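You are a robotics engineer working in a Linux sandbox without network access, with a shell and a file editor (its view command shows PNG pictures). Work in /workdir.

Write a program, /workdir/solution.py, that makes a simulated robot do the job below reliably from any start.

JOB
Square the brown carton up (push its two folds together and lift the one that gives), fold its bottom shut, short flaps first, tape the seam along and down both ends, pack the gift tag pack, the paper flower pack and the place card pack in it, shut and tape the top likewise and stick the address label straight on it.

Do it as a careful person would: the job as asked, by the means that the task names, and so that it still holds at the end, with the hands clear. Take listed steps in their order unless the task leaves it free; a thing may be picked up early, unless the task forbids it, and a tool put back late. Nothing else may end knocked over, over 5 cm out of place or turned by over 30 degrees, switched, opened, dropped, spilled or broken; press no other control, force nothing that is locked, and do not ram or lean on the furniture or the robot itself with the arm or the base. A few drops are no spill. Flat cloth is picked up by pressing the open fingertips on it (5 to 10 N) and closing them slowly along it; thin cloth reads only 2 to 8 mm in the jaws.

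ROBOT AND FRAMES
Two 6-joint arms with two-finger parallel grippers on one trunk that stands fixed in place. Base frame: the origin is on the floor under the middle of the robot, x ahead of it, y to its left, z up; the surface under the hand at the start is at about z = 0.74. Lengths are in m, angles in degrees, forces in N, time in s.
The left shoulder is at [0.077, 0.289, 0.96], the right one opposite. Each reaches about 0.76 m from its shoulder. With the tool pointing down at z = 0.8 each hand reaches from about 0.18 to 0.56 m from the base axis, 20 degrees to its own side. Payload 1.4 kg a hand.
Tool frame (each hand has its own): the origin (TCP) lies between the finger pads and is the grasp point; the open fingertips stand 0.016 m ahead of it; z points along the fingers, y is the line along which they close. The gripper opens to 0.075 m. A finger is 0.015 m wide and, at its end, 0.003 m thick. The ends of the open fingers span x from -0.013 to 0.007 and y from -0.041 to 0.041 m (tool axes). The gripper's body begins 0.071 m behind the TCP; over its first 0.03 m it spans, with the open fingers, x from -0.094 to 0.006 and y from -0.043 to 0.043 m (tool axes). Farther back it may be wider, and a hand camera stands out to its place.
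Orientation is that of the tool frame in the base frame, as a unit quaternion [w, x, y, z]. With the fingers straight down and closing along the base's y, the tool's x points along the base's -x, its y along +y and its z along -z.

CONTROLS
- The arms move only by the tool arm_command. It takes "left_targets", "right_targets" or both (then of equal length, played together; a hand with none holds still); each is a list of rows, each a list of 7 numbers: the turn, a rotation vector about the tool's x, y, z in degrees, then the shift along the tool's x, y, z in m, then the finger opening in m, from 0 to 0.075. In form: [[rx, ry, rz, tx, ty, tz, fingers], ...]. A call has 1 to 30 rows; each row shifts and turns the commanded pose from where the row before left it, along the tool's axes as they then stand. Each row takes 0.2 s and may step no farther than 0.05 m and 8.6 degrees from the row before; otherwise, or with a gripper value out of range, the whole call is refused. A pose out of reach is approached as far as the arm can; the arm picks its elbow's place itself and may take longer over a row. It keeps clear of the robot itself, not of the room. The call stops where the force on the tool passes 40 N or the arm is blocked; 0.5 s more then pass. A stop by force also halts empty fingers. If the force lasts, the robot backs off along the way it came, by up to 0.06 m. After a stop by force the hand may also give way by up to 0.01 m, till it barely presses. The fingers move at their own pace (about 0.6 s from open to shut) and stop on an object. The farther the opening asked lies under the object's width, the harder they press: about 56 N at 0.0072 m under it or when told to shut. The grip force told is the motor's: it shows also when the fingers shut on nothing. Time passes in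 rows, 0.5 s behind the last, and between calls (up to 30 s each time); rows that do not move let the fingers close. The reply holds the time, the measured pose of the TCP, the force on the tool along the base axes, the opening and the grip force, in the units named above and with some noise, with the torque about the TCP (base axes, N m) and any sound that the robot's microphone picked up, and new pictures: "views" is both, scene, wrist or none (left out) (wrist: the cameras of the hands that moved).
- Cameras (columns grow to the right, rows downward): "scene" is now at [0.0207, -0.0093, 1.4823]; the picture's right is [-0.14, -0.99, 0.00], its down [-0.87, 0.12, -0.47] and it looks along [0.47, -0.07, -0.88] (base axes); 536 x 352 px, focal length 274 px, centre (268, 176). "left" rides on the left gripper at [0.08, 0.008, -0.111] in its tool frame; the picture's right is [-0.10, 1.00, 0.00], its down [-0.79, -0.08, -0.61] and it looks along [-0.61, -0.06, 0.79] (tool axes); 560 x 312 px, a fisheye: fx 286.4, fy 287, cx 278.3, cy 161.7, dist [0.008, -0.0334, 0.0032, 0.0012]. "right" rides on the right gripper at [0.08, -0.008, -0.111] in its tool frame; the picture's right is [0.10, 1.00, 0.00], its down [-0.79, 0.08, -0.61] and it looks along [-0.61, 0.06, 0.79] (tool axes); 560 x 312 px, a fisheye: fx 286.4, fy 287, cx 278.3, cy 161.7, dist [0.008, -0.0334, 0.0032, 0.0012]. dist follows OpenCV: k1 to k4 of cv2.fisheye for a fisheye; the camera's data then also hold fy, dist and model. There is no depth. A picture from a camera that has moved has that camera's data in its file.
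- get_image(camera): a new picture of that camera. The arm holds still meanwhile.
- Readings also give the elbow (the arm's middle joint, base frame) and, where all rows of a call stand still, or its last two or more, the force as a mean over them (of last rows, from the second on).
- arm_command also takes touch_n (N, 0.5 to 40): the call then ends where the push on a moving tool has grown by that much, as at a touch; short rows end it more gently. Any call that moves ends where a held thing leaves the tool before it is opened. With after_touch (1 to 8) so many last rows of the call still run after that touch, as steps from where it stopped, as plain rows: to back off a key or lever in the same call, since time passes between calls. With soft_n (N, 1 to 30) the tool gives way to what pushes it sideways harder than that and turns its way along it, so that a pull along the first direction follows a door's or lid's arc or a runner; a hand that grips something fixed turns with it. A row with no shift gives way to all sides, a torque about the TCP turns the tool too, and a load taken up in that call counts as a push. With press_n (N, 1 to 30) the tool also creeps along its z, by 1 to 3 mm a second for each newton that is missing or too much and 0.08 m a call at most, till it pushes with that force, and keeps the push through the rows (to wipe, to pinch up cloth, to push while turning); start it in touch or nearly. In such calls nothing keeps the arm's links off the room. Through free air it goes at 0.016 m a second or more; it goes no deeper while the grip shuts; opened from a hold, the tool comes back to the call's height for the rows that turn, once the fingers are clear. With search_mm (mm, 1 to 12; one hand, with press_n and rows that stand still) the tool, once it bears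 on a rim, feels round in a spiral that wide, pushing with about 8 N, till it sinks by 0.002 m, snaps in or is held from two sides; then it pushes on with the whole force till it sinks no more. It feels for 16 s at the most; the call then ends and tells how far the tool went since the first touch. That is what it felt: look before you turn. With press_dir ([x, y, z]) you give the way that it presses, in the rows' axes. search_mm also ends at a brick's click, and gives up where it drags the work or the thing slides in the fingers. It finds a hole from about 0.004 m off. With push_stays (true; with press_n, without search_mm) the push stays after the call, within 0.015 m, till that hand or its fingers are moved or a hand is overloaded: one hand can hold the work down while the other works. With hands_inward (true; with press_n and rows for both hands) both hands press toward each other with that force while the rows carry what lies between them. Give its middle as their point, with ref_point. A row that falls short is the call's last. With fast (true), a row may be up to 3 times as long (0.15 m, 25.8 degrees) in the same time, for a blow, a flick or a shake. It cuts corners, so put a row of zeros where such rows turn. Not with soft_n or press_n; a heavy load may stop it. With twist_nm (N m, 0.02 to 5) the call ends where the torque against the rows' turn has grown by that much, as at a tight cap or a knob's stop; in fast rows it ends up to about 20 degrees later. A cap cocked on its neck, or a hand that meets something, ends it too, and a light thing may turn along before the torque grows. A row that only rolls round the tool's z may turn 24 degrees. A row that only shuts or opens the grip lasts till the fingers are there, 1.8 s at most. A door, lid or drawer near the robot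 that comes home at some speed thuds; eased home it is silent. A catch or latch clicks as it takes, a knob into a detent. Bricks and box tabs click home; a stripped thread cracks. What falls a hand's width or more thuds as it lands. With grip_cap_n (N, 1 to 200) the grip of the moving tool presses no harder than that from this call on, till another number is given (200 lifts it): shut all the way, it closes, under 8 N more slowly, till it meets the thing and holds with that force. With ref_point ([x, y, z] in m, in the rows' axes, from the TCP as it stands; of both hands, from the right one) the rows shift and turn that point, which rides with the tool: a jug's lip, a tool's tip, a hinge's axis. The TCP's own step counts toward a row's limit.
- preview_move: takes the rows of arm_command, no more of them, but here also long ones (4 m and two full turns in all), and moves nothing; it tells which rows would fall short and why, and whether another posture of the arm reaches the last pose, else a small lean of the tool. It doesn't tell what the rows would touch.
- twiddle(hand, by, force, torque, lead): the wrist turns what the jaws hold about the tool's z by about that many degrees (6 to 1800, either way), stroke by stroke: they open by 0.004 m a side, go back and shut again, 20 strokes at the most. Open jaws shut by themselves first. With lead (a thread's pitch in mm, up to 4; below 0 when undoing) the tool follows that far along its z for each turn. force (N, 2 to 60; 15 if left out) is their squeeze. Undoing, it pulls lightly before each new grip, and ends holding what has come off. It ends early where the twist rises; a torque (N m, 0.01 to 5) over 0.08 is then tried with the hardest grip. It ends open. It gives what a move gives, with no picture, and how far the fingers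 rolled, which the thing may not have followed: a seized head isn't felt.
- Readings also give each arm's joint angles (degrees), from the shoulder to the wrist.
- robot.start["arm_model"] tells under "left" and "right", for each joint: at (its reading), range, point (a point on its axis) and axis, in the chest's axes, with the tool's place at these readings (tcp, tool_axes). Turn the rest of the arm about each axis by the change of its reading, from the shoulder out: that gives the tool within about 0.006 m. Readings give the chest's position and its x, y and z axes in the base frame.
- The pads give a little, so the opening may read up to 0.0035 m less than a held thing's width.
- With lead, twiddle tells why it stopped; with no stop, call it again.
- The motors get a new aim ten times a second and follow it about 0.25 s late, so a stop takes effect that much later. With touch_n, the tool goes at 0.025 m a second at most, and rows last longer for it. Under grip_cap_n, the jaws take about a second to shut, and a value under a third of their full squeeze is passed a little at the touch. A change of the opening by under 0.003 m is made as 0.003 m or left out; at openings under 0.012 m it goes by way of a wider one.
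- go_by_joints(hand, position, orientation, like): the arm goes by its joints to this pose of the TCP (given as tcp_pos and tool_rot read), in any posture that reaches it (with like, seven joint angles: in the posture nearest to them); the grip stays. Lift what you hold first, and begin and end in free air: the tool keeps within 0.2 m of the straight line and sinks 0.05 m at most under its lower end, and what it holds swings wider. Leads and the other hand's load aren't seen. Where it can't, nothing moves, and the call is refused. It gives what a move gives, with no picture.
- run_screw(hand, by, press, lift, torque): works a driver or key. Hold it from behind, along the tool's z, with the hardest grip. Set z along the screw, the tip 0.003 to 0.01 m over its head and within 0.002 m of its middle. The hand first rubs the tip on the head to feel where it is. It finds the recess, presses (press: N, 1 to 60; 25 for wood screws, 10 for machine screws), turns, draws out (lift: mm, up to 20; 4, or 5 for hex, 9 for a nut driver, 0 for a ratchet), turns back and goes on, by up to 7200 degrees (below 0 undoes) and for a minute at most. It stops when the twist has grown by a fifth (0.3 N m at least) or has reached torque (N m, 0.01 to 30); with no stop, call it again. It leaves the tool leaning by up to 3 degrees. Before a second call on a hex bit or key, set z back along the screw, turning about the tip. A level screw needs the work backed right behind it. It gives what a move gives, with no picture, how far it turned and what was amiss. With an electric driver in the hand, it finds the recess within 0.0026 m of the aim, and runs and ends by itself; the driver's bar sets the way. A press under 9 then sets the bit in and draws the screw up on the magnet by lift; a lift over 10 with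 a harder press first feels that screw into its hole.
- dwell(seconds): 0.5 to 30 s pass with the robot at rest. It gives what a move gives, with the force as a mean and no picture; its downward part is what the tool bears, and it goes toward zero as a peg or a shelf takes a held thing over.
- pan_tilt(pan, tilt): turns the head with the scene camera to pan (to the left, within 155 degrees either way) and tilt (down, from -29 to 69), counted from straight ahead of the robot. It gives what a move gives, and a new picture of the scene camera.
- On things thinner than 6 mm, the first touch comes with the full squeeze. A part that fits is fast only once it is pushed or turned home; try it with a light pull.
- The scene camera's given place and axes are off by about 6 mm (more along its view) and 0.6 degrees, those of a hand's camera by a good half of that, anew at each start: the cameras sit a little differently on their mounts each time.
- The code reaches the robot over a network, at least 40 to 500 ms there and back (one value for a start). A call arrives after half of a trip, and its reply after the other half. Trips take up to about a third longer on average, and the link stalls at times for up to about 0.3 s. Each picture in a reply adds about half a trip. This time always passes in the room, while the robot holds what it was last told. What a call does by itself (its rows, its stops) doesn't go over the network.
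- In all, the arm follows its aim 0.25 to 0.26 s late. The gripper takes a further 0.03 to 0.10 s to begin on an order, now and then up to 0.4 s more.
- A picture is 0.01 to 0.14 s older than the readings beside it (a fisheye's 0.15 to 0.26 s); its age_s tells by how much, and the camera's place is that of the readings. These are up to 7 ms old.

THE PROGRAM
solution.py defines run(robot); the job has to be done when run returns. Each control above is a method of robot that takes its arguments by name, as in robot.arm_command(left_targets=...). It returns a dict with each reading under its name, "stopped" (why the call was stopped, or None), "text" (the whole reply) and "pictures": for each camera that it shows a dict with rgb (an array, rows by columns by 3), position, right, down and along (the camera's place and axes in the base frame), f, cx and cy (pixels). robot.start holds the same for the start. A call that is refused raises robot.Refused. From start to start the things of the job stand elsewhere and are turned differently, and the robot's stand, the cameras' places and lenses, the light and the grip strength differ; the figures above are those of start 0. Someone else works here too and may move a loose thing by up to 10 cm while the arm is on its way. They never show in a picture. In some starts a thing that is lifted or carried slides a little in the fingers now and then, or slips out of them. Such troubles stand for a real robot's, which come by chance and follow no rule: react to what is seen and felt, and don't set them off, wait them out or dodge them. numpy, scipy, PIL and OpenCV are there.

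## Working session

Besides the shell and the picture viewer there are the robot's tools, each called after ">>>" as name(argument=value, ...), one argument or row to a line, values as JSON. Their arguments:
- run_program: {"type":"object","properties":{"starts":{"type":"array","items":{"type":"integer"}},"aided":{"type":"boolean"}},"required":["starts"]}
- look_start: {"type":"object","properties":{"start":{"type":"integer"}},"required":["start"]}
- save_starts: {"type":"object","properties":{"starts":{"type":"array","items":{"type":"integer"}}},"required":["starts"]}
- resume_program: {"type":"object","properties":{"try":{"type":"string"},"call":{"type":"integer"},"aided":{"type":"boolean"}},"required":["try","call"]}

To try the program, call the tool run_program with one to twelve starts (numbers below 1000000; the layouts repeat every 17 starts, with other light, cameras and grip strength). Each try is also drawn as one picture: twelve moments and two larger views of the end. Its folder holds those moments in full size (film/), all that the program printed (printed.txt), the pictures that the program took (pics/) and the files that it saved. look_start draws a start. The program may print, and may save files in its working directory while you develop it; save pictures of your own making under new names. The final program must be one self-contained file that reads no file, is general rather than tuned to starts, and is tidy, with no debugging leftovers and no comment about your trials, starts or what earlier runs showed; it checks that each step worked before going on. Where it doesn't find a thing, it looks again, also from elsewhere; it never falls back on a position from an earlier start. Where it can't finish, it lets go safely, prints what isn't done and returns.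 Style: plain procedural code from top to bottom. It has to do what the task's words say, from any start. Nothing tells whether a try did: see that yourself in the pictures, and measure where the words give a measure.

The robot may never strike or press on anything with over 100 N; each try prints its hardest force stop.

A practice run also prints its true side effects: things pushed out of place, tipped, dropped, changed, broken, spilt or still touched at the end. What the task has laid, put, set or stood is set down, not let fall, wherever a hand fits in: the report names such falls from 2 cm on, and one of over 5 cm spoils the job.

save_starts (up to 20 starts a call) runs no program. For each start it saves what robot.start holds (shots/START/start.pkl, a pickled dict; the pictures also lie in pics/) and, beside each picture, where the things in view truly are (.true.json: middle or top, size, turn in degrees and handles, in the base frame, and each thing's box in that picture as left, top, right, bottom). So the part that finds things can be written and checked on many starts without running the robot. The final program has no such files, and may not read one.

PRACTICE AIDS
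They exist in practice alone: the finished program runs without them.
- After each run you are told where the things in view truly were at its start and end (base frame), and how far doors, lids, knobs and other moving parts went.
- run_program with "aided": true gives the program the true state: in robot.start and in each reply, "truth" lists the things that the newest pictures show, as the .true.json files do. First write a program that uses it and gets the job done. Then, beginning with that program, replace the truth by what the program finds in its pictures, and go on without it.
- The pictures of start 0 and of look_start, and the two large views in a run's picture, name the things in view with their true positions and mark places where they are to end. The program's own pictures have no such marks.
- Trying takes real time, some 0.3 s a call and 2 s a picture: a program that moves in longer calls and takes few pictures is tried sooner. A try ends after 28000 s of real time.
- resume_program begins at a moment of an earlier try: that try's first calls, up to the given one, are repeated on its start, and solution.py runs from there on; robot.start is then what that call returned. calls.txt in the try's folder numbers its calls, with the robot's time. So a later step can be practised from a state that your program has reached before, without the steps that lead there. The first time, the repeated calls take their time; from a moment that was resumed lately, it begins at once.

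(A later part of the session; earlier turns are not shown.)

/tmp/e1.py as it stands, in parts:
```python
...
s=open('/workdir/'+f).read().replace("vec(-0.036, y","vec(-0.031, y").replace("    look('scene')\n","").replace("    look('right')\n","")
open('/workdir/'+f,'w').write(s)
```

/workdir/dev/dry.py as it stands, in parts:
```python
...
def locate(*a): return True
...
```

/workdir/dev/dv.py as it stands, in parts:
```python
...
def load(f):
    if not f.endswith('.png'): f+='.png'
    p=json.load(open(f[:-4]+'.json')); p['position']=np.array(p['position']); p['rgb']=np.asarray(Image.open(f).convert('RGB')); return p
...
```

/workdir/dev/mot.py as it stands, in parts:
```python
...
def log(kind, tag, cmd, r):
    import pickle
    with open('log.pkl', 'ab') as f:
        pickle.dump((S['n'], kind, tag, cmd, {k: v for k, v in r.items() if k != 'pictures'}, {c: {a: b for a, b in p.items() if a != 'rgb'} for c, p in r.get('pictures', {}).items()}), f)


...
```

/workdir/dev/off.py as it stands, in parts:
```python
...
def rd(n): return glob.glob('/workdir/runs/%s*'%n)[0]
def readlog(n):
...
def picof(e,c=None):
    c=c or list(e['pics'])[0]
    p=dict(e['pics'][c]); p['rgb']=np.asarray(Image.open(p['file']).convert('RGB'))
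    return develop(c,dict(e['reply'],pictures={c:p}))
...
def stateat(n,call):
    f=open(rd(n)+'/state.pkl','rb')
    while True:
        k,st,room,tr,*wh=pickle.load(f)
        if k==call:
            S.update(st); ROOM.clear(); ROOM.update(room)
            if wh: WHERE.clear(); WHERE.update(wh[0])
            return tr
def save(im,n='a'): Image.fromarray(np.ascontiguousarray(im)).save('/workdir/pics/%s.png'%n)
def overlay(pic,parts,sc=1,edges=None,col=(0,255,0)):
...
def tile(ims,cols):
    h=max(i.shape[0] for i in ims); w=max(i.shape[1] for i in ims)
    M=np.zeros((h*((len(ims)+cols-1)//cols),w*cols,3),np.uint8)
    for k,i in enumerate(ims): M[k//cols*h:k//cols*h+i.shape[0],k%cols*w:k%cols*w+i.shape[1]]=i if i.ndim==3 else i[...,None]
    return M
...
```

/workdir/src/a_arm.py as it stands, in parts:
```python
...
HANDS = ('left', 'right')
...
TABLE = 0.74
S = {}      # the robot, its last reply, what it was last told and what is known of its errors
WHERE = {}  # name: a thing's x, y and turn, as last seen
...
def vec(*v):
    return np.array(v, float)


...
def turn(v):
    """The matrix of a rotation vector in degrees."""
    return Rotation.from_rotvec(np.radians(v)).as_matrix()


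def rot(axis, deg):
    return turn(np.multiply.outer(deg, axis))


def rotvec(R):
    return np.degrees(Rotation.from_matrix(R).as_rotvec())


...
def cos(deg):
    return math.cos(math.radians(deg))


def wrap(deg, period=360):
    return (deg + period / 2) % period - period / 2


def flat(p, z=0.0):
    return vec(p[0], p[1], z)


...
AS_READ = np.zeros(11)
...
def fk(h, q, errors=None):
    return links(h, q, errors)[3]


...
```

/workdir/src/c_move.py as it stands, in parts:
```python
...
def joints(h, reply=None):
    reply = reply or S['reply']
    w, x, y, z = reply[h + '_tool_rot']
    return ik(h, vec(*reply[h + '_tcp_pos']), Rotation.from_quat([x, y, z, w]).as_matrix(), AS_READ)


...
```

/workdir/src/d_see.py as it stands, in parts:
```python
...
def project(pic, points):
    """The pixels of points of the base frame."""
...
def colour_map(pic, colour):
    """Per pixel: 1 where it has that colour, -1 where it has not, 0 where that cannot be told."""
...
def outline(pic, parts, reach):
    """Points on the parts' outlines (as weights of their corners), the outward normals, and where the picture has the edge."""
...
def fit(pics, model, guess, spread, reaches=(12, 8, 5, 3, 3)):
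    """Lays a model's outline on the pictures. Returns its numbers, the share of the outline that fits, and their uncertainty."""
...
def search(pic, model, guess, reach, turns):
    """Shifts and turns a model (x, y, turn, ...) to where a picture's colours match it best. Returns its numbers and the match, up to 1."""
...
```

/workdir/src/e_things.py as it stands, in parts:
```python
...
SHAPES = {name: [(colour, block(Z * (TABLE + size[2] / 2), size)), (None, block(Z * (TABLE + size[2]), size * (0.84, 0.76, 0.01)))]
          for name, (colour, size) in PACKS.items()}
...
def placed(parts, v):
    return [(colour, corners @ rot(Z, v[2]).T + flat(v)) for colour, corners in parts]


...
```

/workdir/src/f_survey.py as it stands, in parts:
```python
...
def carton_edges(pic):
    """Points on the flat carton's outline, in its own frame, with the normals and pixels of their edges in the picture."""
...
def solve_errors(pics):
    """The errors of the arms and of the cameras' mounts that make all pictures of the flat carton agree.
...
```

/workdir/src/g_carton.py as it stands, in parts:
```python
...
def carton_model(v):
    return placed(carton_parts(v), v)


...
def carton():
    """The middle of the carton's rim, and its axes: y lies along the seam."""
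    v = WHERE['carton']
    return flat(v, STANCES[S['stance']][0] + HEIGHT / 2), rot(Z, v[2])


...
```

View /workdir/pics/a.png

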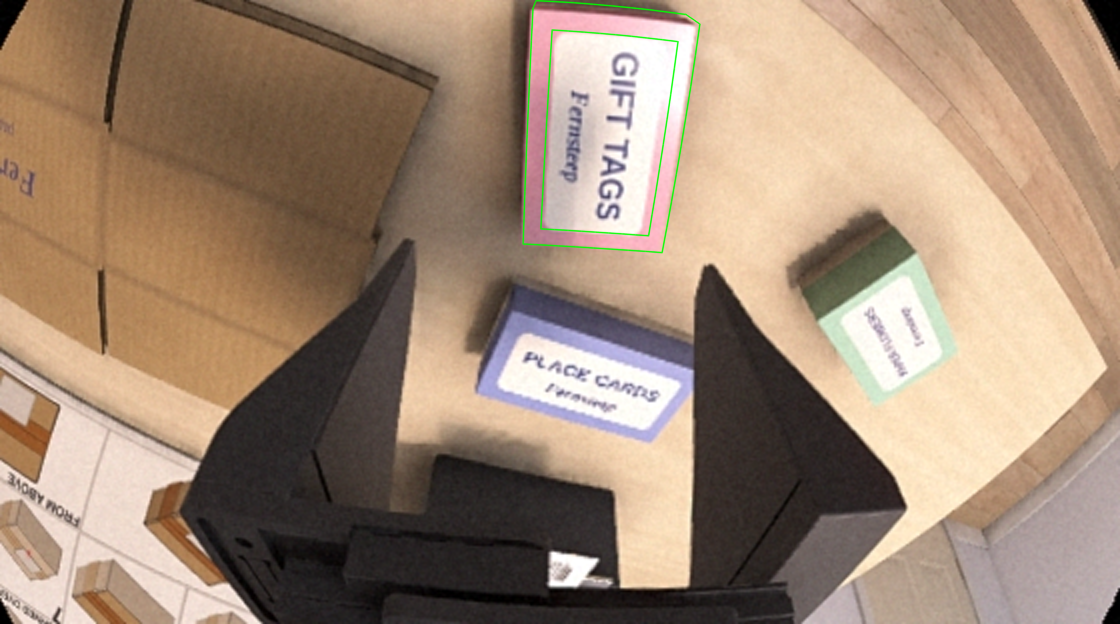

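```bash
cd /workdir && python3 - <<'E'
exec(open('/workdir/dev/off.py').read())
L=readlog('077_start41')
for e in L:
    if e['n'] in (127,128):
        print(e['n'],[l for l in e['reply']['text'].split('\n') if 'reach' in l or 'right_joint' in l or 'allow' in l], e['reply']['right_tcp_pos'])
stateat('077_start41',127); print(S['told']['right'], fk('right',S['told']['right'],AS_READ)[0])
print([(j['range']) for j in pickle.load(open('shots/0/start.pkl','rb'))['arm_model']['right']['joints']] if 'joints' in pickle.load(open('shots/0/start.pkl','rb'))['arm_model']['right'] else pickle.load(open('shots/0/start.pkl','rb'))['arm_model']['right'])
for r in ('076_start0','076_start9','076_start10','077_start36','077_start35'):
    L=readlog(r); f=open(rd(r)+'/state.pkl','rb'); ST={}
    while True:
        try: k,st,*_=pickle.load(f); ST[k]=st
        except EOFError: break
    D=[]
    for e in L:
        if e['name']=='arm_command' and e['tags'][2].startswith('travel') and e['n'] in ST and 'told' in ST[e['n']]:
            for h in HANDS:
                if h+'_targets' in e['kw'] and len(e['kw'][h+'_targets'])<30:
                    p,R=fk(h,ST[e['n']]['told'][h],AS_READ); P,Q=fk(h,joints(h,e['reply']),AS_READ)
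                    D.append((np.linalg.norm(p-P)*1000,np.linalg.norm(rotvec(R.T@Q))))
    D=np.array(D); print(r,len(D),np.percentile(D,[50,90,100],axis=0).round(1).T.tolist())
E
grep -l "go_by_joints" runs/*/calls.txt | head
```

```text
127 ['right_joint angles: [-48.0, 22.6, 0.0, 107.4, 3.6, 91.3, 51.0]', "right joints allow a turn about the tool's z of: [60.0, -170.0]"] [0.4195, -0.6533, 0.9058]
128 ['right_joint angles: [-48.0, 22.9, 0.0, 107.2, 4.4, 91.6, 50.3]', "right hand out of reach, approached as far as the arm can: row 1 (row 1: the arm can't take that pose from this posture; short by 0.0 m and 3.0 degrees)", "right joints allow a turn about the tool's z of: [60.0, -170.0]"] [0.4172, -0.6527, 0.9024]
[-48.3615  22.7173 106.4056   2.3757  89.8553  52.1164] [ 0.4265 -0.6593  0.9159]
{'at': [17.85, 15.93, 0.0, 91.63, 72.09, 89.71, 17.7], 'range': [[-148.0, 173.0], [-88.0, 118.0], [0.0, 0.0], [2.0, 175.0], [-88.0, 88.0], [2.0, 178.0], [-118.0, 118.0]], 'point': [[0.06, -0.3, -0.0409], [0.079, -0.2938, 0.0], [0.079, -0.2938, 0.0], [0.148, -0.2716, 0.2539], [0.3876, -0.1945, 0.2372], [0.4256, -0.1823, 0.1634], [0.3882, -0.1941, 0.1279]], 'axis': [[0.0, 0.0, 1.0], [-0.3065, 0.9519, 0.0], [0.0, 0.0, 0.0], [-0.3065, 0.9519, 0.0], [-0.3065, 0.9519, 0.0], [-0.9518, -0.3065, -0.0063], [0.0044, 0.0068, -1.0]], 'slides': [False, False, False, False, False, False, False], 'tcp': [0.3447, -0.1934, -0.0033], 'tool_axes': [[-1.0, -0.0026, -0.0044], [-0.0026, 1.0, 0.0068], [0.0044, 0.0068, -1.0]]}
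076_start0 100 [[2.6, 4.2, 28.6], [0.3, 0.6, 6.6]]
076_start9 132 [[2.4, 4.5, 7.0], [0.3, 0.5, 0.7]]
076_start10 124 [[2.0, 3.4, 5.6], [0.4, 0.6, 0.9]]
077_start36 42 [[2.1, 3.7, 5.2], [0.3, 0.5, 0.6]]
077_start35 38 [[2.1, 3.6, 4.4], [0.3, 0.5, 0.6]]
runs/037_start0/calls.txt
runs/038_start0/calls.txt
runs/039_start0/calls.txt
runs/040_start0/calls.txt
runs/041_start0/calls.txt
runs/042_start0/calls.txt
runs/043_start0/calls.txt
runs/044_start0/calls.txt
runs/045_start0/calls.txt
runs/046_start0/calls.txt
```

```bash
cd /workdir && python3 - <<'E'
import glob,pickle,re,collections
seen=collections.Counter(); ex={}
for f in sorted(glob.glob('/workdir/runs/*/log.pkl')):
    g=open(f,'rb')
    while True:
        try: e=pickle.load(g)
        except Exception: break
        r=e.get('reply',e) if isinstance(e,dict) else None
        if not r or 'text' not in r: continue
        for l in r['text'].split('\n'):
            if not l.startswith(('t:','left_','right_','chest','head','left joints','right joints','pictures','heard')):
                k=re.sub(r'[-\d.]+','#',l)[:260]; seen[k]+=1; ex[k]=f.split('/')[-2]
for k,n in seen.most_common(30): print(n,ex[k],k)
E
grep -n "go_by_joints" -B3 -A6 dev/mot.py dev/job.py dev/lib0.py | head -50
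```

```text
1435 077_start41 taken
98 068_start3 stops so far: #, the hardest at # N
6 068_start3 stopped in row # (left hand): the force on the tool passed its limit at # N (the readings are from after the stop); the commanded pose is now the measured one
3 061_start0 right hand out of reach, approached as far as the arm can: row # (row #: the arm would meet the robot's body; short by # m and # degrees)
3 065_start9 stopped in row # (right hand): the force on the tool passed its limit at # N (the readings are from after the stop); the commanded pose is now the measured one
3 077_start36 stopped in row # (right hand): the held thing left the tool; the commanded pose is now the measured one
2 073_start3 stops so far: #
2 077_start41 right hand out of reach, approached as far as the arm can: row # (row #: the arm can't take that pose from this posture; short by # m and # degrees)
2 074_start3 the right forearm leant on something, up to # N
1 066_start10 stopped in row # (left hand): the arm was blocked; the commanded pose is now the measured one
1 066_start3 left hand out of reach, approached as far as the arm can: row # (row #: joint # at its end (# is at the shoulder); short by # m and # degrees)
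1 073_start3 stopped in row # (left hand): the arm was blocked (arm near the other arm); the commanded pose is now the measured one
dev/job.py-214-
dev/job.py-215-
dev/job.py-216-def sync(h, p, R):
dev/job.py:217:    S['last'] = S['robot'].go_by_joints(hand=h, position=[float(v) for v in p], orientation=mat_to_quat(R))
dev/job.py-218-    S['n'] += 1
dev/job.py-219-    S['cmd'][h] = (np.asarray(p, float), R)
dev/job.py-220-
dev/job.py-221-
dev/job.py-222-def put_gun(o=PARK_O, G=PARK_G):
dev/job.py-223-    go(right=[gun_way(o + Z * 0.17, G), gun_way(o + Z * 0.03, G)], step=0.04)
```

```bash
cd /workdir && python3 - <<'E'
exec(open('/workdir/dev/off.py').read())
r='077_start40'
L=readlog(r)
for n in (41,93,157):
    stateat(r,n); print(n,S['seen'],WHERE['flat carton'])
    stateat(r,n-1); print('   before',WHERE['flat carton'])
E
```

```text
Traceback (most recent call last):
  File "<stdin>", line 5, in <module>
KeyError: 'flat carton'
```

```bash
cd /workdir && python3 - <<'E'
exec(open('/workdir/dev/off.py').read())
r='077_start40'
L=readlog(r)
for n in (40,92,156):
    stateat(r,n); before=WHERE['flat carton'].copy(); e=L[n]; p=picof(e)
    ok=locate('flat carton',[p],before,0.12,(-8,0,8))
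    print(e['n'],ok,S['seen'],before,WHERE['flat carton'])
for r in ('077_start40','077_start39','077_start38','077_start41','077_start36','077_start35','077_start0'):
    L=readlog(r); n=[e['n'] for e in L if 'scene' in e['pics'] and any('get_ready:782' in t for t in e['tags'])]
    out=[]
    for k in n:
        stateat(r,k-1); a=[e['n'] for e in L if 'scene' in e['pics'] and e['n']<k][-1]
        pics=[picof(e) for e in L if a<e['n']<=k and e['pics']]
        ok=solve_errors(pics); out.append((ok,S['seen'][1:],[len(carton_edges(p)[0]) for p in pics] if not ok else ''))
    print(r,out)
E
```

```text
41 True ('flat carton', 0.92, np.float64(0.89)) [ 0.4455 -0.2861  5.1933] [ 0.4455 -0.2861  5.1831]
93 True ('flat carton', 0.92, np.float64(0.86)) [ 0.4455 -0.2861  5.1943] [ 0.4455 -0.286   5.17  ]
157 True ('flat carton', 0.92, np.float64(0.87)) [ 0.4455 -0.2861  5.2163] [ 0.4455 -0.2861  5.189 ]Traceback (most recent call last):
  File "<stdin>", line 14, in <module>
  File "/workdir/src/f_survey.py", line 36, in solve_errors
    first = {h: joints(h, S['robot'].start) for h in HANDS}
                          ~^^^^^^^^^
KeyError: 'robot'
```

```bash
cd /workdir && cat > /tmp/c1.py <<'E'
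exec(open('/workdir/dev/off.py').read())
class Rb: pass
for r in ('077_start40','077_start39','077_start38','077_start41','077_start36','077_start35','077_start0'):
    L=readlog(r); n=[e['n'] for e in L if 'scene' in e['pics'] and any('get_ready:782' in t for t in e['tags'])]
    out=[]
    for k in n:
        stateat(r,k-1); a=[e['n'] for e in L if 'scene' in e['pics'] and e['n']<k][-1]
        S['robot']=Rb(); 
        stateat(r,0); q0=dict(S['told']); stateat(r,k-1)
        st={}
        for h in HANDS:
            p,R=fk(h,q0[h],AS_READ); x,y,z,w=Rotation.from_matrix(R).as_quat(); st[h+'_tcp_pos']=p; st[h+'_tool_rot']=[w,x,y,z]
        S['robot'].start=st
        pics=[picof(e) for e in L if a<e['n']<=k and e['pics']]
        n_e=[len(carton_edges(p)[0]) for p in pics]
        if r=='077_start40' and k==n[0]: save(tile([np.hstack([p['rgb'][::2,::2],np.dstack([(colour_map(p,'brown')[::2,::2]*127+128).astype(np.uint8)]*3)]) for p in pics],2))
        ok=solve_errors(pics); out.append((ok,S['seen'][1:],n_e))
    print(r,out)
E
python3 /tmp/c1.py
```

```text
077_start40 [(False, (2, 6, 0.61), [0, 0, 0, 78, 0, 175, 168, 238, 104, 107, 110, 143, 181]), (False, (2, 8, 0.52), [0, 0, 93, 0, 111, 0, 0, 0, 173, 166, 244, 106, 109, 112, 149, 161, 180]), (True, (4, 10, 0.57), [0, 84, 0, 116, 90, 81, 0, 0, 0, 0, 199, 114, 111, 142, 162, 174, 145, 240, 128, 103, 182])]
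077_start39 [(True, (6, 6, 0.52), [108, 186, 127, 182, 186, 165, 203, 121, 103, 221, 149, 159, 182])]
077_start38 [(True, (4, 6, 0.57), [0, 176, 195, 153, 170, 0, 159, 158, 73, 219, 142, 95, 167])]
077_start41 [(True, (5, 6, 0.46), [75, 0, 150, 167, 181, 161, 165, 132, 120, 143, 161, 110, 156])]
077_start36 [(True, (6, 6, 0.47), [156, 112, 78, 160, 146, 150, 150, 155, 168, 185, 140, 113, 147])]
077_start35 [(True, (4, 6, 0.54), [0, 133, 92, 129, 171, 0, 171, 88, 83, 115, 138, 224, 157])]
077_start0 [(True, (5, 6, 0.53), [184, 74, 0, 179, 107, 182, 114, 178, 75, 135, 64, 209, 181])]
```

View /workdir/pics/a.png

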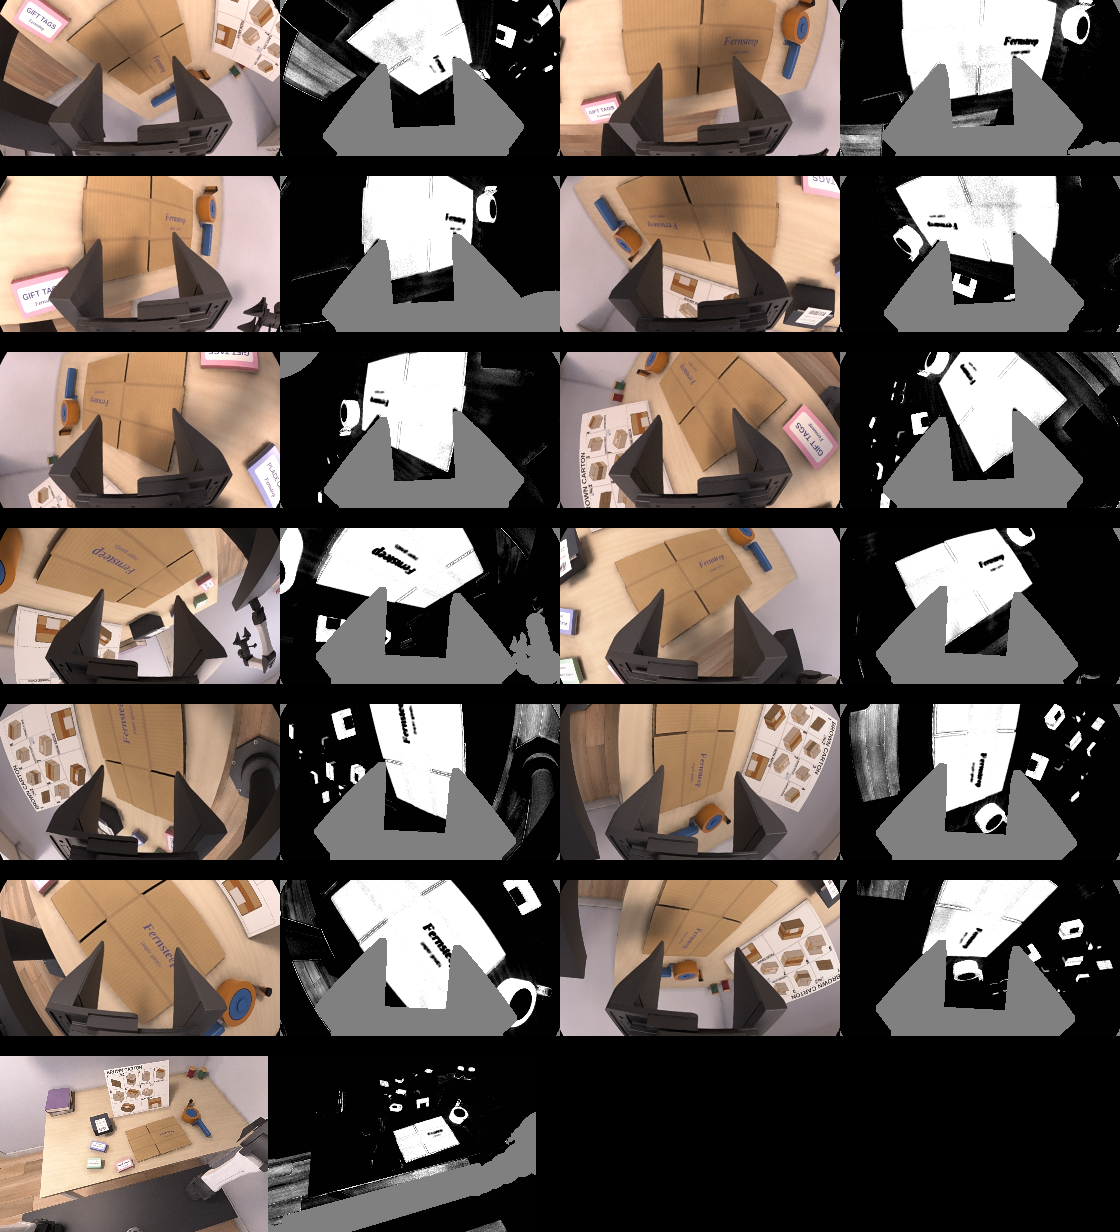

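```bash
cd /workdir && cat > /tmp/c2.py <<'E'
exec(open('/workdir/dev/off.py').read())
r='077_start40'
L=readlog(r); stateat(r,160); print(S['errors'],S['mount'])
stateat(r,40)
pics=[picof(e) for e in L if 2<e['n']<=41 and 'left' in e['pics']]
def model(v):
    return placed([(colour, (c - Z * TABLE) @ turn(vec(*v[4:], 0)).T + Z * (TABLE + v[3])) for colour, c in SHAPES['flat carton']], v)
ims=[]
for pic in pics:
    v0, m = search(pic, model, np.r_[WHERE['flat carton'], 0, 0, 0], 0.07, (-12, -8, -4, 0, 4, 8, 12))
    v, share, _ = fit([pic], model, v0, (0.01, 0.01, 3, 0.012, 3, 3), (12, 8, 5, 3, 3))
    v2, share2, _ = fit([pic], model, v0, (0.02, 0.02, 4, 0.025, 5, 5), (24,16,12, 8, 5, 3, 3))
    print((v0[:3]-WHERE['flat carton']).round(3),round(m,2),v[3:].round(3),round(share,2),v2[3:].round(3),round(share2,2))
    p=dict(pic,rgb=overlay(pic,model(v0),1,col=(255,0,0))); ims.append(overlay(p,model(v),1))
save(tile(ims,2))
E
python3 /tmp/c2.py
```

```text
{'left': array([ 0.1417,  1.1748,  0.1754,  3.304 ,  0.009 , -0.9139, 12.3931,  5.8621, -0.4157,  0.1652, -0.5894]), 'right': array([-0.0514,  0.1208, -0.0432,  1.5046,  0.0715,  2.2816,  6.351 , -1.8438, -4.5217, -0.0606, -0.4613])} {'left': array([-0.1325,  0.0955,  0.0209,  0.7052,  1.662 ,  0.6438]), 'right': array([-0.0529,  0.0328,  0.0075,  0.2418,  1.0551,  0.8563]), 'scene': array([-0.2463, -0.1053,  0.0024, -0.1974,  0.4624,  0.1068])}
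[ 0.009 -0.006  8.   ] 0.68 [ 0.011  1.686 -1.603] 0.33 [ 0.028 -4.337 -1.65 ] 0.92
[ 0.018 -0.072 12.   ] 0.61 [ 0.003 -0.152 -0.836] 0.15 [ 0.004  0.447 -3.559] 0.2
[ 0.009 -0.021 12.   ] 0.63 [ 0.005 -0.836 -0.373] 0.14 [ 0.016  0.059 -3.006] 0.23
[ 0.    -0.021  0.   ] 0.62 [-0.001 -0.45  -0.2  ] 0.42 [ 0.03  -4.881 -1.469] 0.86
[ 0.    -0.051  0.   ] 0.66 [-0.001  0.341 -1.016] 0.28 [ 0.001  0.006 -2.774] 0.3
[-0.012 -0.003  4.   ] 0.74 [ 0.012 -1.898 -0.818] 0.73 [ 0.012 -1.91  -0.755] 0.77
```

View /workdir/pics/a.png

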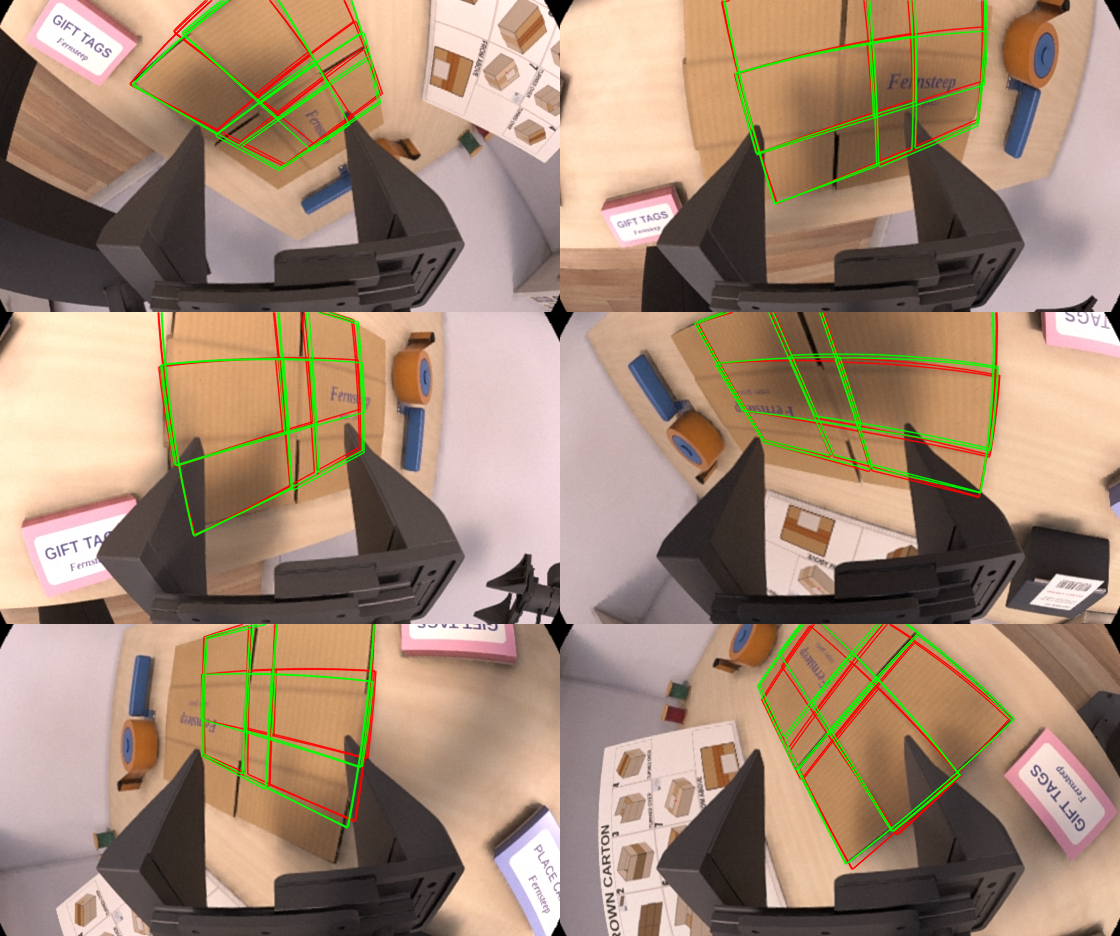

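```bash
cd /workdir && cat > /tmp/w1.py <<'E'
exec(open('/workdir/dev/off.py').read())
import sys
exec(open('/workdir/dev/diag.py').read().split('def cmp_thing')[0])
def watches(r):
    L=readlog(r); out=[]
    for i,e in enumerate(L):
        if 'scene' in e['pics'] and any(t.startswith('watch') for t in e['tags']) and i+2<len(L) and 'left' in L[i+1]['pics']:
            out.append((e['n'],[t for t in e['tags'] if t.split(':')[0] not in('call','look','watch','<listcomp>')][0],L[i:i+3]))
    return out
def true_v(T):
    c=T['brown carton']; a=[t['now'] if 'back' not in n else 180 - t['now'] for n, t in T.items() if n.endswith('wall')]
    if S['stance']=='lying': m=flat(c['centre']) + rot(Z, c['yaw']) @ X * 0.076 * cos(a[0])
    else: m=flat(c['centre']) + rot(Z, c['yaw']) @ Y * (0.0755 if c['centre'][2] > 0.83 else -0.0755)
    return m,c['yaw']+90,a[0]-90
if __name__=='__main__' and len(sys.argv)>1:
  for r in sys.argv[1:]:
    for n,tag,E in watches(r):
        T=stateat(r,n+2); v=WHERE['carton'].copy(); T=stateat(r,n+2)
        T2=stateat(r,n+3) if True else 0
        seen=S['seen']; v=WHERE['carton']
        m,yaw,sh=true_v(T)
        print(r[4:],n,tag,S['stance'],seen[1:] if seen[0]=='carton' else '',((v[:2]-m[:2])*1000).round(),wrap(v[2]-yaw,180).round(1),'sh',v[3].round(1),round(sh,1),v[4:].round().astype(int),' '.join(sorted(['%s%s%.0f' % (k.split()[2][0], k.split()[3][0].upper(), t['now']) for k, t in T.items() if 'flap' in k], key=lambda s: s[1] + s[0])))
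E
python3 /tmp/w1.py 076_start10 076_start9 2>&1 | cut -c1-200
```

```text
start10 81 square:1051 lying (4, 0.48) [-3. -1.] -2.0 sh 1.4 2.3 [ 0  0  0  1  1  0 -2  1] bB0 fB0 lB-0 rB0 bT0 fT1 lT-0 rT-0
start10 94 stand_up:1082 on its flaps (1, 0.58) [ 2. -0.] -0.7 sh 0.2 0.0 [ 6  1 -1  3  1  0 -2  0] bB1 fB0 lB-0 rB0 bT1 fT1 lT-0 rT-0
start10 102 run:1556 on its flaps (2, 0.52) [ 1. -0.] -0.8 sh 0.2 0.0 [-14  -9  -2   3   1  -1  -2   0] bB-9 fB-10 lB-0 rB0 bT1 fT1 lT-0 rT-0
start10 112 close_end:1535 on its flaps (2, 0.48) [-0.  1.] -0.8 sh -0.3 -0.1 [-13 -10  88  88   1   0  -2   0] bB-9 fB-10 lB91 rB89 bT1 fT1 lT-0 rT-0
start10 122 close_end:1537 on its flaps (1, 0.56) [-1. -4.] -1.9 sh -1.3 -2.2 [53 52 88 87  1 -1 -2 -1] bB53 fB51 lB91 rB89 bT2 fT-0 lT-0 rT-0
start10 152 half_is_taped:1284 on its flaps  [-2. -1.] -1.3 sh -1.8 -2.2 [90 89 88 86  1  0 -2 -1] bB90 fB90 lB91 rB90 bT2 fT1 lT-0 rT-0
start10 161 push_round:1325 on its flaps (4, 0.38) [-6.  1.] -0.4 sh -3.1 -2.2 [89 90 86 88  0  0 -1 -2] bB90 fB90 lB91 rB90 bT1 fT1 lT-0 rT-0
start10 170 push_round:1325 on its flaps (2, 0.55) [-4.  8.] -0.4 sh -4.0 -2.3 [90 90 86 88  0  1  0 -1] bB90 fB90 lB90 rB90 bT1 fT1 lT-0 rT-0
start10 200 half_is_taped:1284 on its flaps  [-7.  4.] -0.2 sh -2.8 -2.3 [90 89 86 87  0  3  0 -1] bB90 fB90 lB90 rB90 bT1 fT1 lT-0 rT-0
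start10 211 tip_over:1374 lying (4, 0.38) [-2.  1.] -1.5 sh 1.8 -2.3 [ 2 -1  0  0] bB90 fB90 lB90 rB90 bT1 fT1 lT-0 rT-0
start10 224 stand_up:1082 upright (1, 0.59) [-0.  6.] 0.3 sh 0.6 -2.3 [ 4 -1 -1 -3] bB90 fB90 lB90 rB90 bT1 fT1 lT-0 rT-0
start10 232 run:1561 upright (2, 0.52) [-1.  6.] -0.1 sh 0.1 -2.3 [-13 -11  -2  -4] bB90 fB90 lB90 rB90 bT-10 fT-9 lT-0 rT-0
start10 240 run:1563 upright (2, 0.52) [1. 6.] 0.2 sh 0.0 -2.3 [-13 -11 -26 -26] bB90 fB90 lB90 rB90 bT-10 fT-9 lT-22 rT-23
start10 303 run:1569 upright (1, 0.56) [-0.  7.] 0.3 sh 0.1 -2.3 [-13 -10 -26 -26] bB90 fB90 lB90 rB90 bT-10 fT-9 lT-22 rT-23
start10 313 close_end:1535 upright (2, 0.49) [0. 7.] -0.1 sh -0.8 -2.3 [-13 -10  88  88] bB90 fB90 lB90 rB90 bT-10 fT-9 lT88 rT90
start10 323 close_end:1537 upright (2, 0.49) [-1.  9.] 0.0 sh -0.9 -2.2 [53 52 88 87] bB90 fB90 lB90 rB90 bT53 fT52 lT89 rT90
start10 353 half_is_taped:1284 upright  [-1.  7.] 0.6 sh 0.3 -2.3 [91 90 88 86] bB90 fB90 lB90 rB90 bT90 fT90 lT90 rT90
start10 362 push_round:1325 upright (2, 0.48) [2. 4.] -0.3 sh 2.2 -2.3 [90 91 86 88] bB90 fB90 lB90 rB90 bT90 fT90 lT90 rT90
start10 371 push_round:1325 upright (1, 0.67) [-2. -2.] -0.7 sh 2.3 -2.2 [91 91 86 88] bB90 fB90 lB90 rB90 bT90 fT90 lT90 rT90
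start10 401 half_is_taped:1284 upright  [-5. -2.] 0.5 sh 2.4 -2.2 [90 89 86 88] bB90 fB90 lB90 rB90 bT90 fT90 lT90 rT90
start10 427 run:1573 upright (4, 0.42) [-3. -3.] -0.2 sh 2.1 -2.2 [90 90 87 88] bB90 fB90 lB90 rB90 bT90 fT90 lT90 rT90
start9 81 square:1051 lying (1, 0.57) [ 4. -3.] -0.3 sh 2.2 2.3 [1 1 0 0 1 0 0 2] bB0 fB0 lB-0 rB0 bT0 fT0 lT-0 rT0
start9 94 stand_up:1082 on its flaps (1, 0.57) [ 5. -4.] 0.1 sh 1.4 -0.8 [ 2  1  5  4  1  1 -2  3] bB1 fB0 lB-0 rB0 bT1 fT1 lT-0 rT0
start9 102 run:1556 on its flaps (3, 0.47) [ 5. -4.] -0.3 sh 0.5 -0.8 [-12 -12   6   4   1   2  -2   3] bB-14 fB-9 lB-0 rB0 bT0 fT1 lT-0 rT0
start9 112 close_end:1535 on its flaps (4, 0.41) [ 5. -7.] 0.3 sh 0.3 -0.8 [-13 -12  88  88   1   1  -3   3] bB-14 fB-9 lB91 rB90 bT0 fT1 lT-0 rT0
start9 122 close_end:1537 on its flaps (1, 0.57) [ 3. -6.] 0.5 sh -1.9 -2.4 [52 55 88 87  1  2 -3  4] bB53 fB53 lB91 rB90 bT2 fT-0 lT-0 rT0
start9 152 half_is_taped:1284 on its flaps  [ 3. -7.] 0.0 sh -2.4 -2.4 [90 90 88 87  2  1 -3  4] bB90 fB90 lB91 rB90 bT2 fT-0 lT-0 rT0
start9 161 push_round:1325 on its flaps (2, 0.52) [-1. -1.] -1.4 sh -1.7 -2.4 [91 90 87 88  1  2  3 -3] bB90 fB90 lB91 rB90 bT1 fT-0 lT-0 rT0
start9 170 push_round:1325 on its flaps (2, 0.52) [-2.  3.] -1.0 sh -2.0 -2.4 [90 90 87 88  1  3  3 -2] bB90 fB90 lB91 rB90 bT1 fT-0 lT-0 rT0
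start9 179 push_round:1325 on its flaps (1, 0.59) [-1.  6.] -0.9 sh -3.4 -2.4 [90 90 87 88  1  3  2 -3] bB90 fB90 lB91 rB90 bT1 fT-0 lT-0 rT0
start9 209 half_is_taped:1284 on its flaps  [0. 2.] -0.0 sh -4.8 -2.4 [89 89 87 88  1  2  2 -3] bB90 fB90 lB91 rB90 bT1 fT-0 lT-0 rT0
start9 220 tip_over:1374 lying (4, 0.35) [-40.  15.] -4.0 sh 4.8 -2.4 [0 0 0 0] bB90 fB90 lB90 rB90 bT2 fT1 lT-0 rT-0
start9 226 tip_over:1374 lying (2, 0.55) [2. 1.] -1.0 sh 3.9 -2.4 [ 1  0  1 -1] bB90 fB90 lB90 rB90 bT2 fT1 lT-0 rT-0
start9 239 stand_up:1082 upright (1, 0.67) [6. 2.] -0.5 sh 2.9 -2.4 [5 1 6 2] bB90 fB90 lB90 rB90 bT2 fT1 lT-0 rT-0
start9 247 run:1561 upright (2, 0.56) [5. 1.] -1.0 sh 2.4 -2.4 [-14 -12   7   2] bB90 fB90 lB90 rB90 bT-15 fT-7 lT-0 rT-0
start9 255 run:1563 upright (2, 0.46) [6. 2.] -0.9 sh 2.1 -2.4 [-14 -12 -23 -27] bB90 fB90 lB90 rB90 bT-15 fT-7 lT-25 rT-22
start9 314 run:1569 upright (4, 0.45) [6. 4.] -1.0 sh 2.3 -2.4 [-15 -12 -22 -27] bB90 fB90 lB90 rB90 bT-15 fT-7 lT-25 rT-22
start9 324 close_end:1535 upright (2, 0.49) [6. 3.] -0.9 sh 2.8 -2.4 [-16 -12  88  88] bB90 fB90 lB90 rB90 bT-15 fT-7 lT90 rT90
start9 334 close_end:1537 upright (1, 0.59) [5. 4.] -0.8 sh 3.3 -2.4 [53 55 87 88] bB90 fB90 lB90 rB90 bT53 fT53 lT90 rT90
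start9 364 half_is_taped:1284 upright  [4. 1.] -0.8 sh 5.4 -2.4 [91 89 88 88] bB90 fB90 lB90 rB90 bT90 fT90 lT90 rT90
start9 373 push_round:1325 upright (1, 0.59) [ 5. -3.] -1.0 sh 4.8 -2.4 [89 91 88 88] bB90 fB90 lB90 rB90 bT90 fT90 lT90 rT90
start9 382 push_round:1325 upright (1, 0.61) [ 1. -4.] -1.4 sh 4.3 -2.4 [89 91 88 88] bB90 fB90 lB90 rB90 bT90 fT90 lT90 rT90
start9 412 half_is_taped:1284 upright  [ 1. -4.] -1.6 sh 4.5 -2.4 [89 91 89 88] bB90 fB90 lB90 rB90 bT90 fT90 lT90 rT90
start9 440 run:1573 upright (2, 0.51) [ 1. -4.] -2.3 sh 4.1 -2.4 [89 91 90 88] bB90 fB90 lB90 rB90 bT90 fT90 lT90 rT90
```

```bash
cd /workdir && cat > /tmp/w2.py <<'E'
__name__='x'
exec(open('/tmp/w1.py').read())
for r in sys.argv[1:]:
    for n,tag,E in watches(r)[1:19:3]:
        T=stateat(r,n+3); v=WHERE['carton'].copy()
        m,yaw,sh=true_v(T)
        out=[]; ims=[]
        for e in E:
            p=picof(e); g=v.copy(); g[:2]=m[:2]; g[2]=v[2]-wrap(v[2]-yaw,180)
            w,share,_=fit([p],carton_model,g,np.r_[0.01,0.01,5,2,[2]*(len(v)-4)],(12,8,5,3,3))
            out.append('%s %s %.1f sh%.1f %.2f'%(p['camera'][0],((w[:2]-m[:2])*1000).round().astype(int),w[2]-g[2],w[3],share))
            ims.append(overlay(p,carton_model(v),1,outline(p,carton_model(v),5)))
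        print(r[4:],n,' | '.join(out),'true sh %.1f'%sh)
        if r==sys.argv[1] and n in (112,122,152,161): keep=ims
save(tile(keep,2))
E
python3 /tmp/w2.py 076_start10 076_start9 076_start0
```

```text
start10 94 s [3 1] -0.1 sh0.1 0.87 | l [1 0] -0.4 sh-0.2 0.58 | r [2 0] -0.7 sh0.3 0.52 true sh 0.0
start10 122 s [ 1 -1] -0.7 sh-1.9 0.79 | l [-3  0] 0.4 sh-2.9 0.66 | r [ 0 -4] -1.2 sh-1.8 0.76 true sh -2.2
start10 170 s [-2  7] 0.4 sh-3.6 0.82 | l [-4  9] -0.1 sh-4.4 0.43 | r [-5  8] -1.6 sh-3.7 0.66 true sh -2.3
start10 224 s [0 8] 0.6 sh0.5 0.75 | l [-1  7] 0.7 sh0.5 0.64 | r [-1  4] -0.5 sh1.7 0.73 true sh -2.3
start10 303 s [2 5] 1.4 sh0.3 0.62 | l [-1  7] 0.6 sh0.0 0.55 | r [-1  5] -0.2 sh1.9 0.63 true sh -2.3
start10 353 s [1 5] 0.9 sh0.4 0.78 | l [-2  8] -0.0 sh0.8 0.57 | r [-1  4] -0.2 sh2.5 0.69 true sh -2.3
start9 94 s [ 7 -1] -0.0 sh0.1 0.70 | l [ 1 -1] 2.4 sh1.0 0.57 | r [ 4 -5] -0.5 sh1.3 0.62 true sh -0.8
start9 122 s [6 0] 0.7 sh-1.9 0.76 | l [ 4 -6] 0.2 sh-2.5 0.80 | r [ 1 -3] -0.3 sh-1.5 0.62 true sh -2.4
start9 170 s [3 5] 0.0 sh-2.4 0.83 | l [-1  2] -0.9 sh-2.4 0.55 | r [-3 -1] -1.1 sh-0.3 0.63 true sh -2.4
start9 220 s [5 1] 0.2 sh4.0 0.55 | l [-1  0] -0.5 sh5.6 0.49 | r [ 1 -2] -2.2 sh5.4 0.37 true sh -2.4
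start9 247 s [8 3] 0.2 sh2.5 0.85 | l [ 5 -2] -0.3 sh2.1 0.69 | r [5 2] -1.0 sh2.5 0.60 true sh -2.4
start9 324 s [7 4] -0.3 sh2.6 0.90 | l [ 6 -2] -0.8 sh1.8 0.68 | r [3 2] -2.1 sh3.3 0.45 true sh -2.4
start0 86 s [2 0] -0.4 sh1.3 0.73 | l [ 2 -1] 0.2 sh1.2 0.52 | r [ 5 -3] -0.4 sh1.6 0.79 true sh -0.5
start0 114 s [ 0 -4] 0.7 sh-2.1 0.77 | l [-1 -4] 1.1 sh-2.7 0.77 | r [ 1 -4] -0.3 sh-2.3 0.66 true sh -2.6
start0 162 s [-2  1] 1.0 sh-3.4 0.79 | l [-4  3] 0.8 sh-4.3 0.65 | r [-1  1] 0.2 sh-2.2 0.59 true sh -2.6
start0 212 s [-2 -1] 0.5 sh3.4 0.59 | l [-2  2] 0.1 sh2.8 0.67 | r [ 1 -4] -0.5 sh2.6 0.64 true sh -2.6
start0 241 s [0 4] 0.5 sh2.2 0.85 | l [1 2] 1.0 sh1.4 0.65 | r [3 1] -0.1 sh3.3 0.63 true sh -2.6
start0 320 s [0 3] 0.4 sh2.9 0.87 | l [1 2] 1.5 sh2.2 0.62 | r [2 2] -0.7 sh2.8 0.69 true sh -2.6
```

View /workdir/pics/a.png

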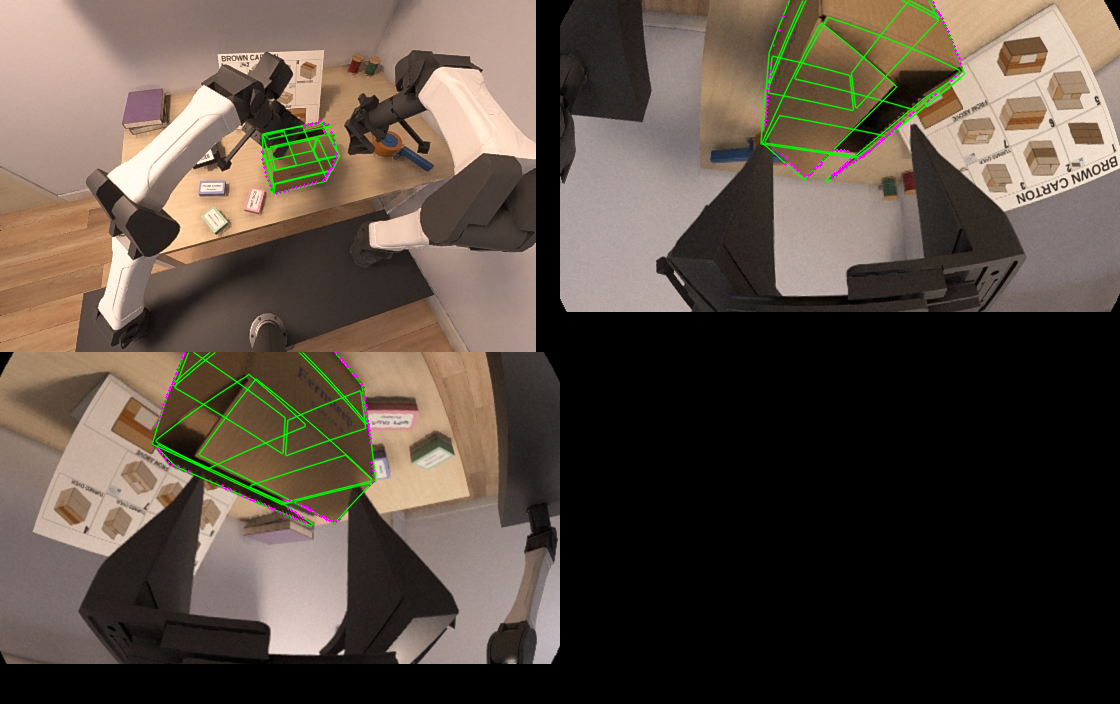

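```bash
cd /workdir && cut -c1-330 runs/076_start10/printed.txt | grep -v "^#"; cat > /tmp/w3.py <<'E'
__name__='x'
exec(open('/tmp/w1.py').read())
ims=[]
for r,ns in (('076_start10',(152,200,353,401)),('076_start9',(209,412))):
    for n,tag,E in watches(r):
        if n in ns:
            stateat(r,n+3); p=picof(E[2]); rim,W=carton()
            px=project(p,rim+(np.outer(np.linspace(-0.008, -0.04, 5), Z) - Y * 0.114)@W.T)
            im=p['rgb'].copy()
            for q in px: cv2.circle(im,tuple(q.astype(int).tolist()),1,(0,255,0),-1)
            ims.append(im[:220])
save(tile(ims,2))
E
python3 /tmp/w3.py
```

```text
deep True
shut True
2 -20 53 t|6 0 9 |-4 25 13 rr|1 -44 13 r|0 -103 13 r|1 -133 -8 |1 -119 -15 r|-2 -119 -59 r|1 -119 -8 r|4 -232 57 s|#154 t296 half_is_taped err [-2 -1] -1.3 sh -2.2 (2, 0.53) [ 0.438 -0.242  1.656]
top [49 74 74 79 78 78 74 80 74 78 75 67]
wall [14 18 17 12 16]
True
3 -21 54 |4 -1 8 |-4 25 13 r|0 -43 13 r|2 -103 13 rr|1 -133 -8 |-2 -119 -16 r|-4 -119 -62 r|-1 -119 -9 |3 -233 55 s|#202 t381 half_is_taped err [-7  4] -0.2 sh -2.3 (2, 0.51) [ 0.448 -0.235  7.843]
top [52 74 77 79 74 80 76 80 77 75 80 68]
wall [ -3 -15   0   2  10]
False
has_moved False ('carton', 0.27, 0.27)
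deep True
shut True
4 -21 54 |4 0 8 |-3 25 13 r|-1 -42 13 r|-1 -102 13 rr|2 -132 -8 |-2 -119 -17 r|-3 -119 -61 rsr|0 -118 -9 rsr|5 -232 57 s|top [49 41 45 80 79 69 76 76 76 73 78 67]
wall [35 52 47 48 50]
True
1 -18 52 |6 2 7 r|-1 25 13 r|-1 -42 13 rr|0 -102 13 r|1 -131 -8 |3 -119 -14 r|0 -119 -59 rsr|1 -119 -6 rsr|3 -231 57 s|#403 t782 half_is_taped err [-5 -2] 0.5 sh -2.2 (2, 0.48) [ 0.422 -0.174  1.488]
top [76 77 77 77 78 77 78 78 79 77 78 71]
wall [  50   43   35   39 -100]
False
```

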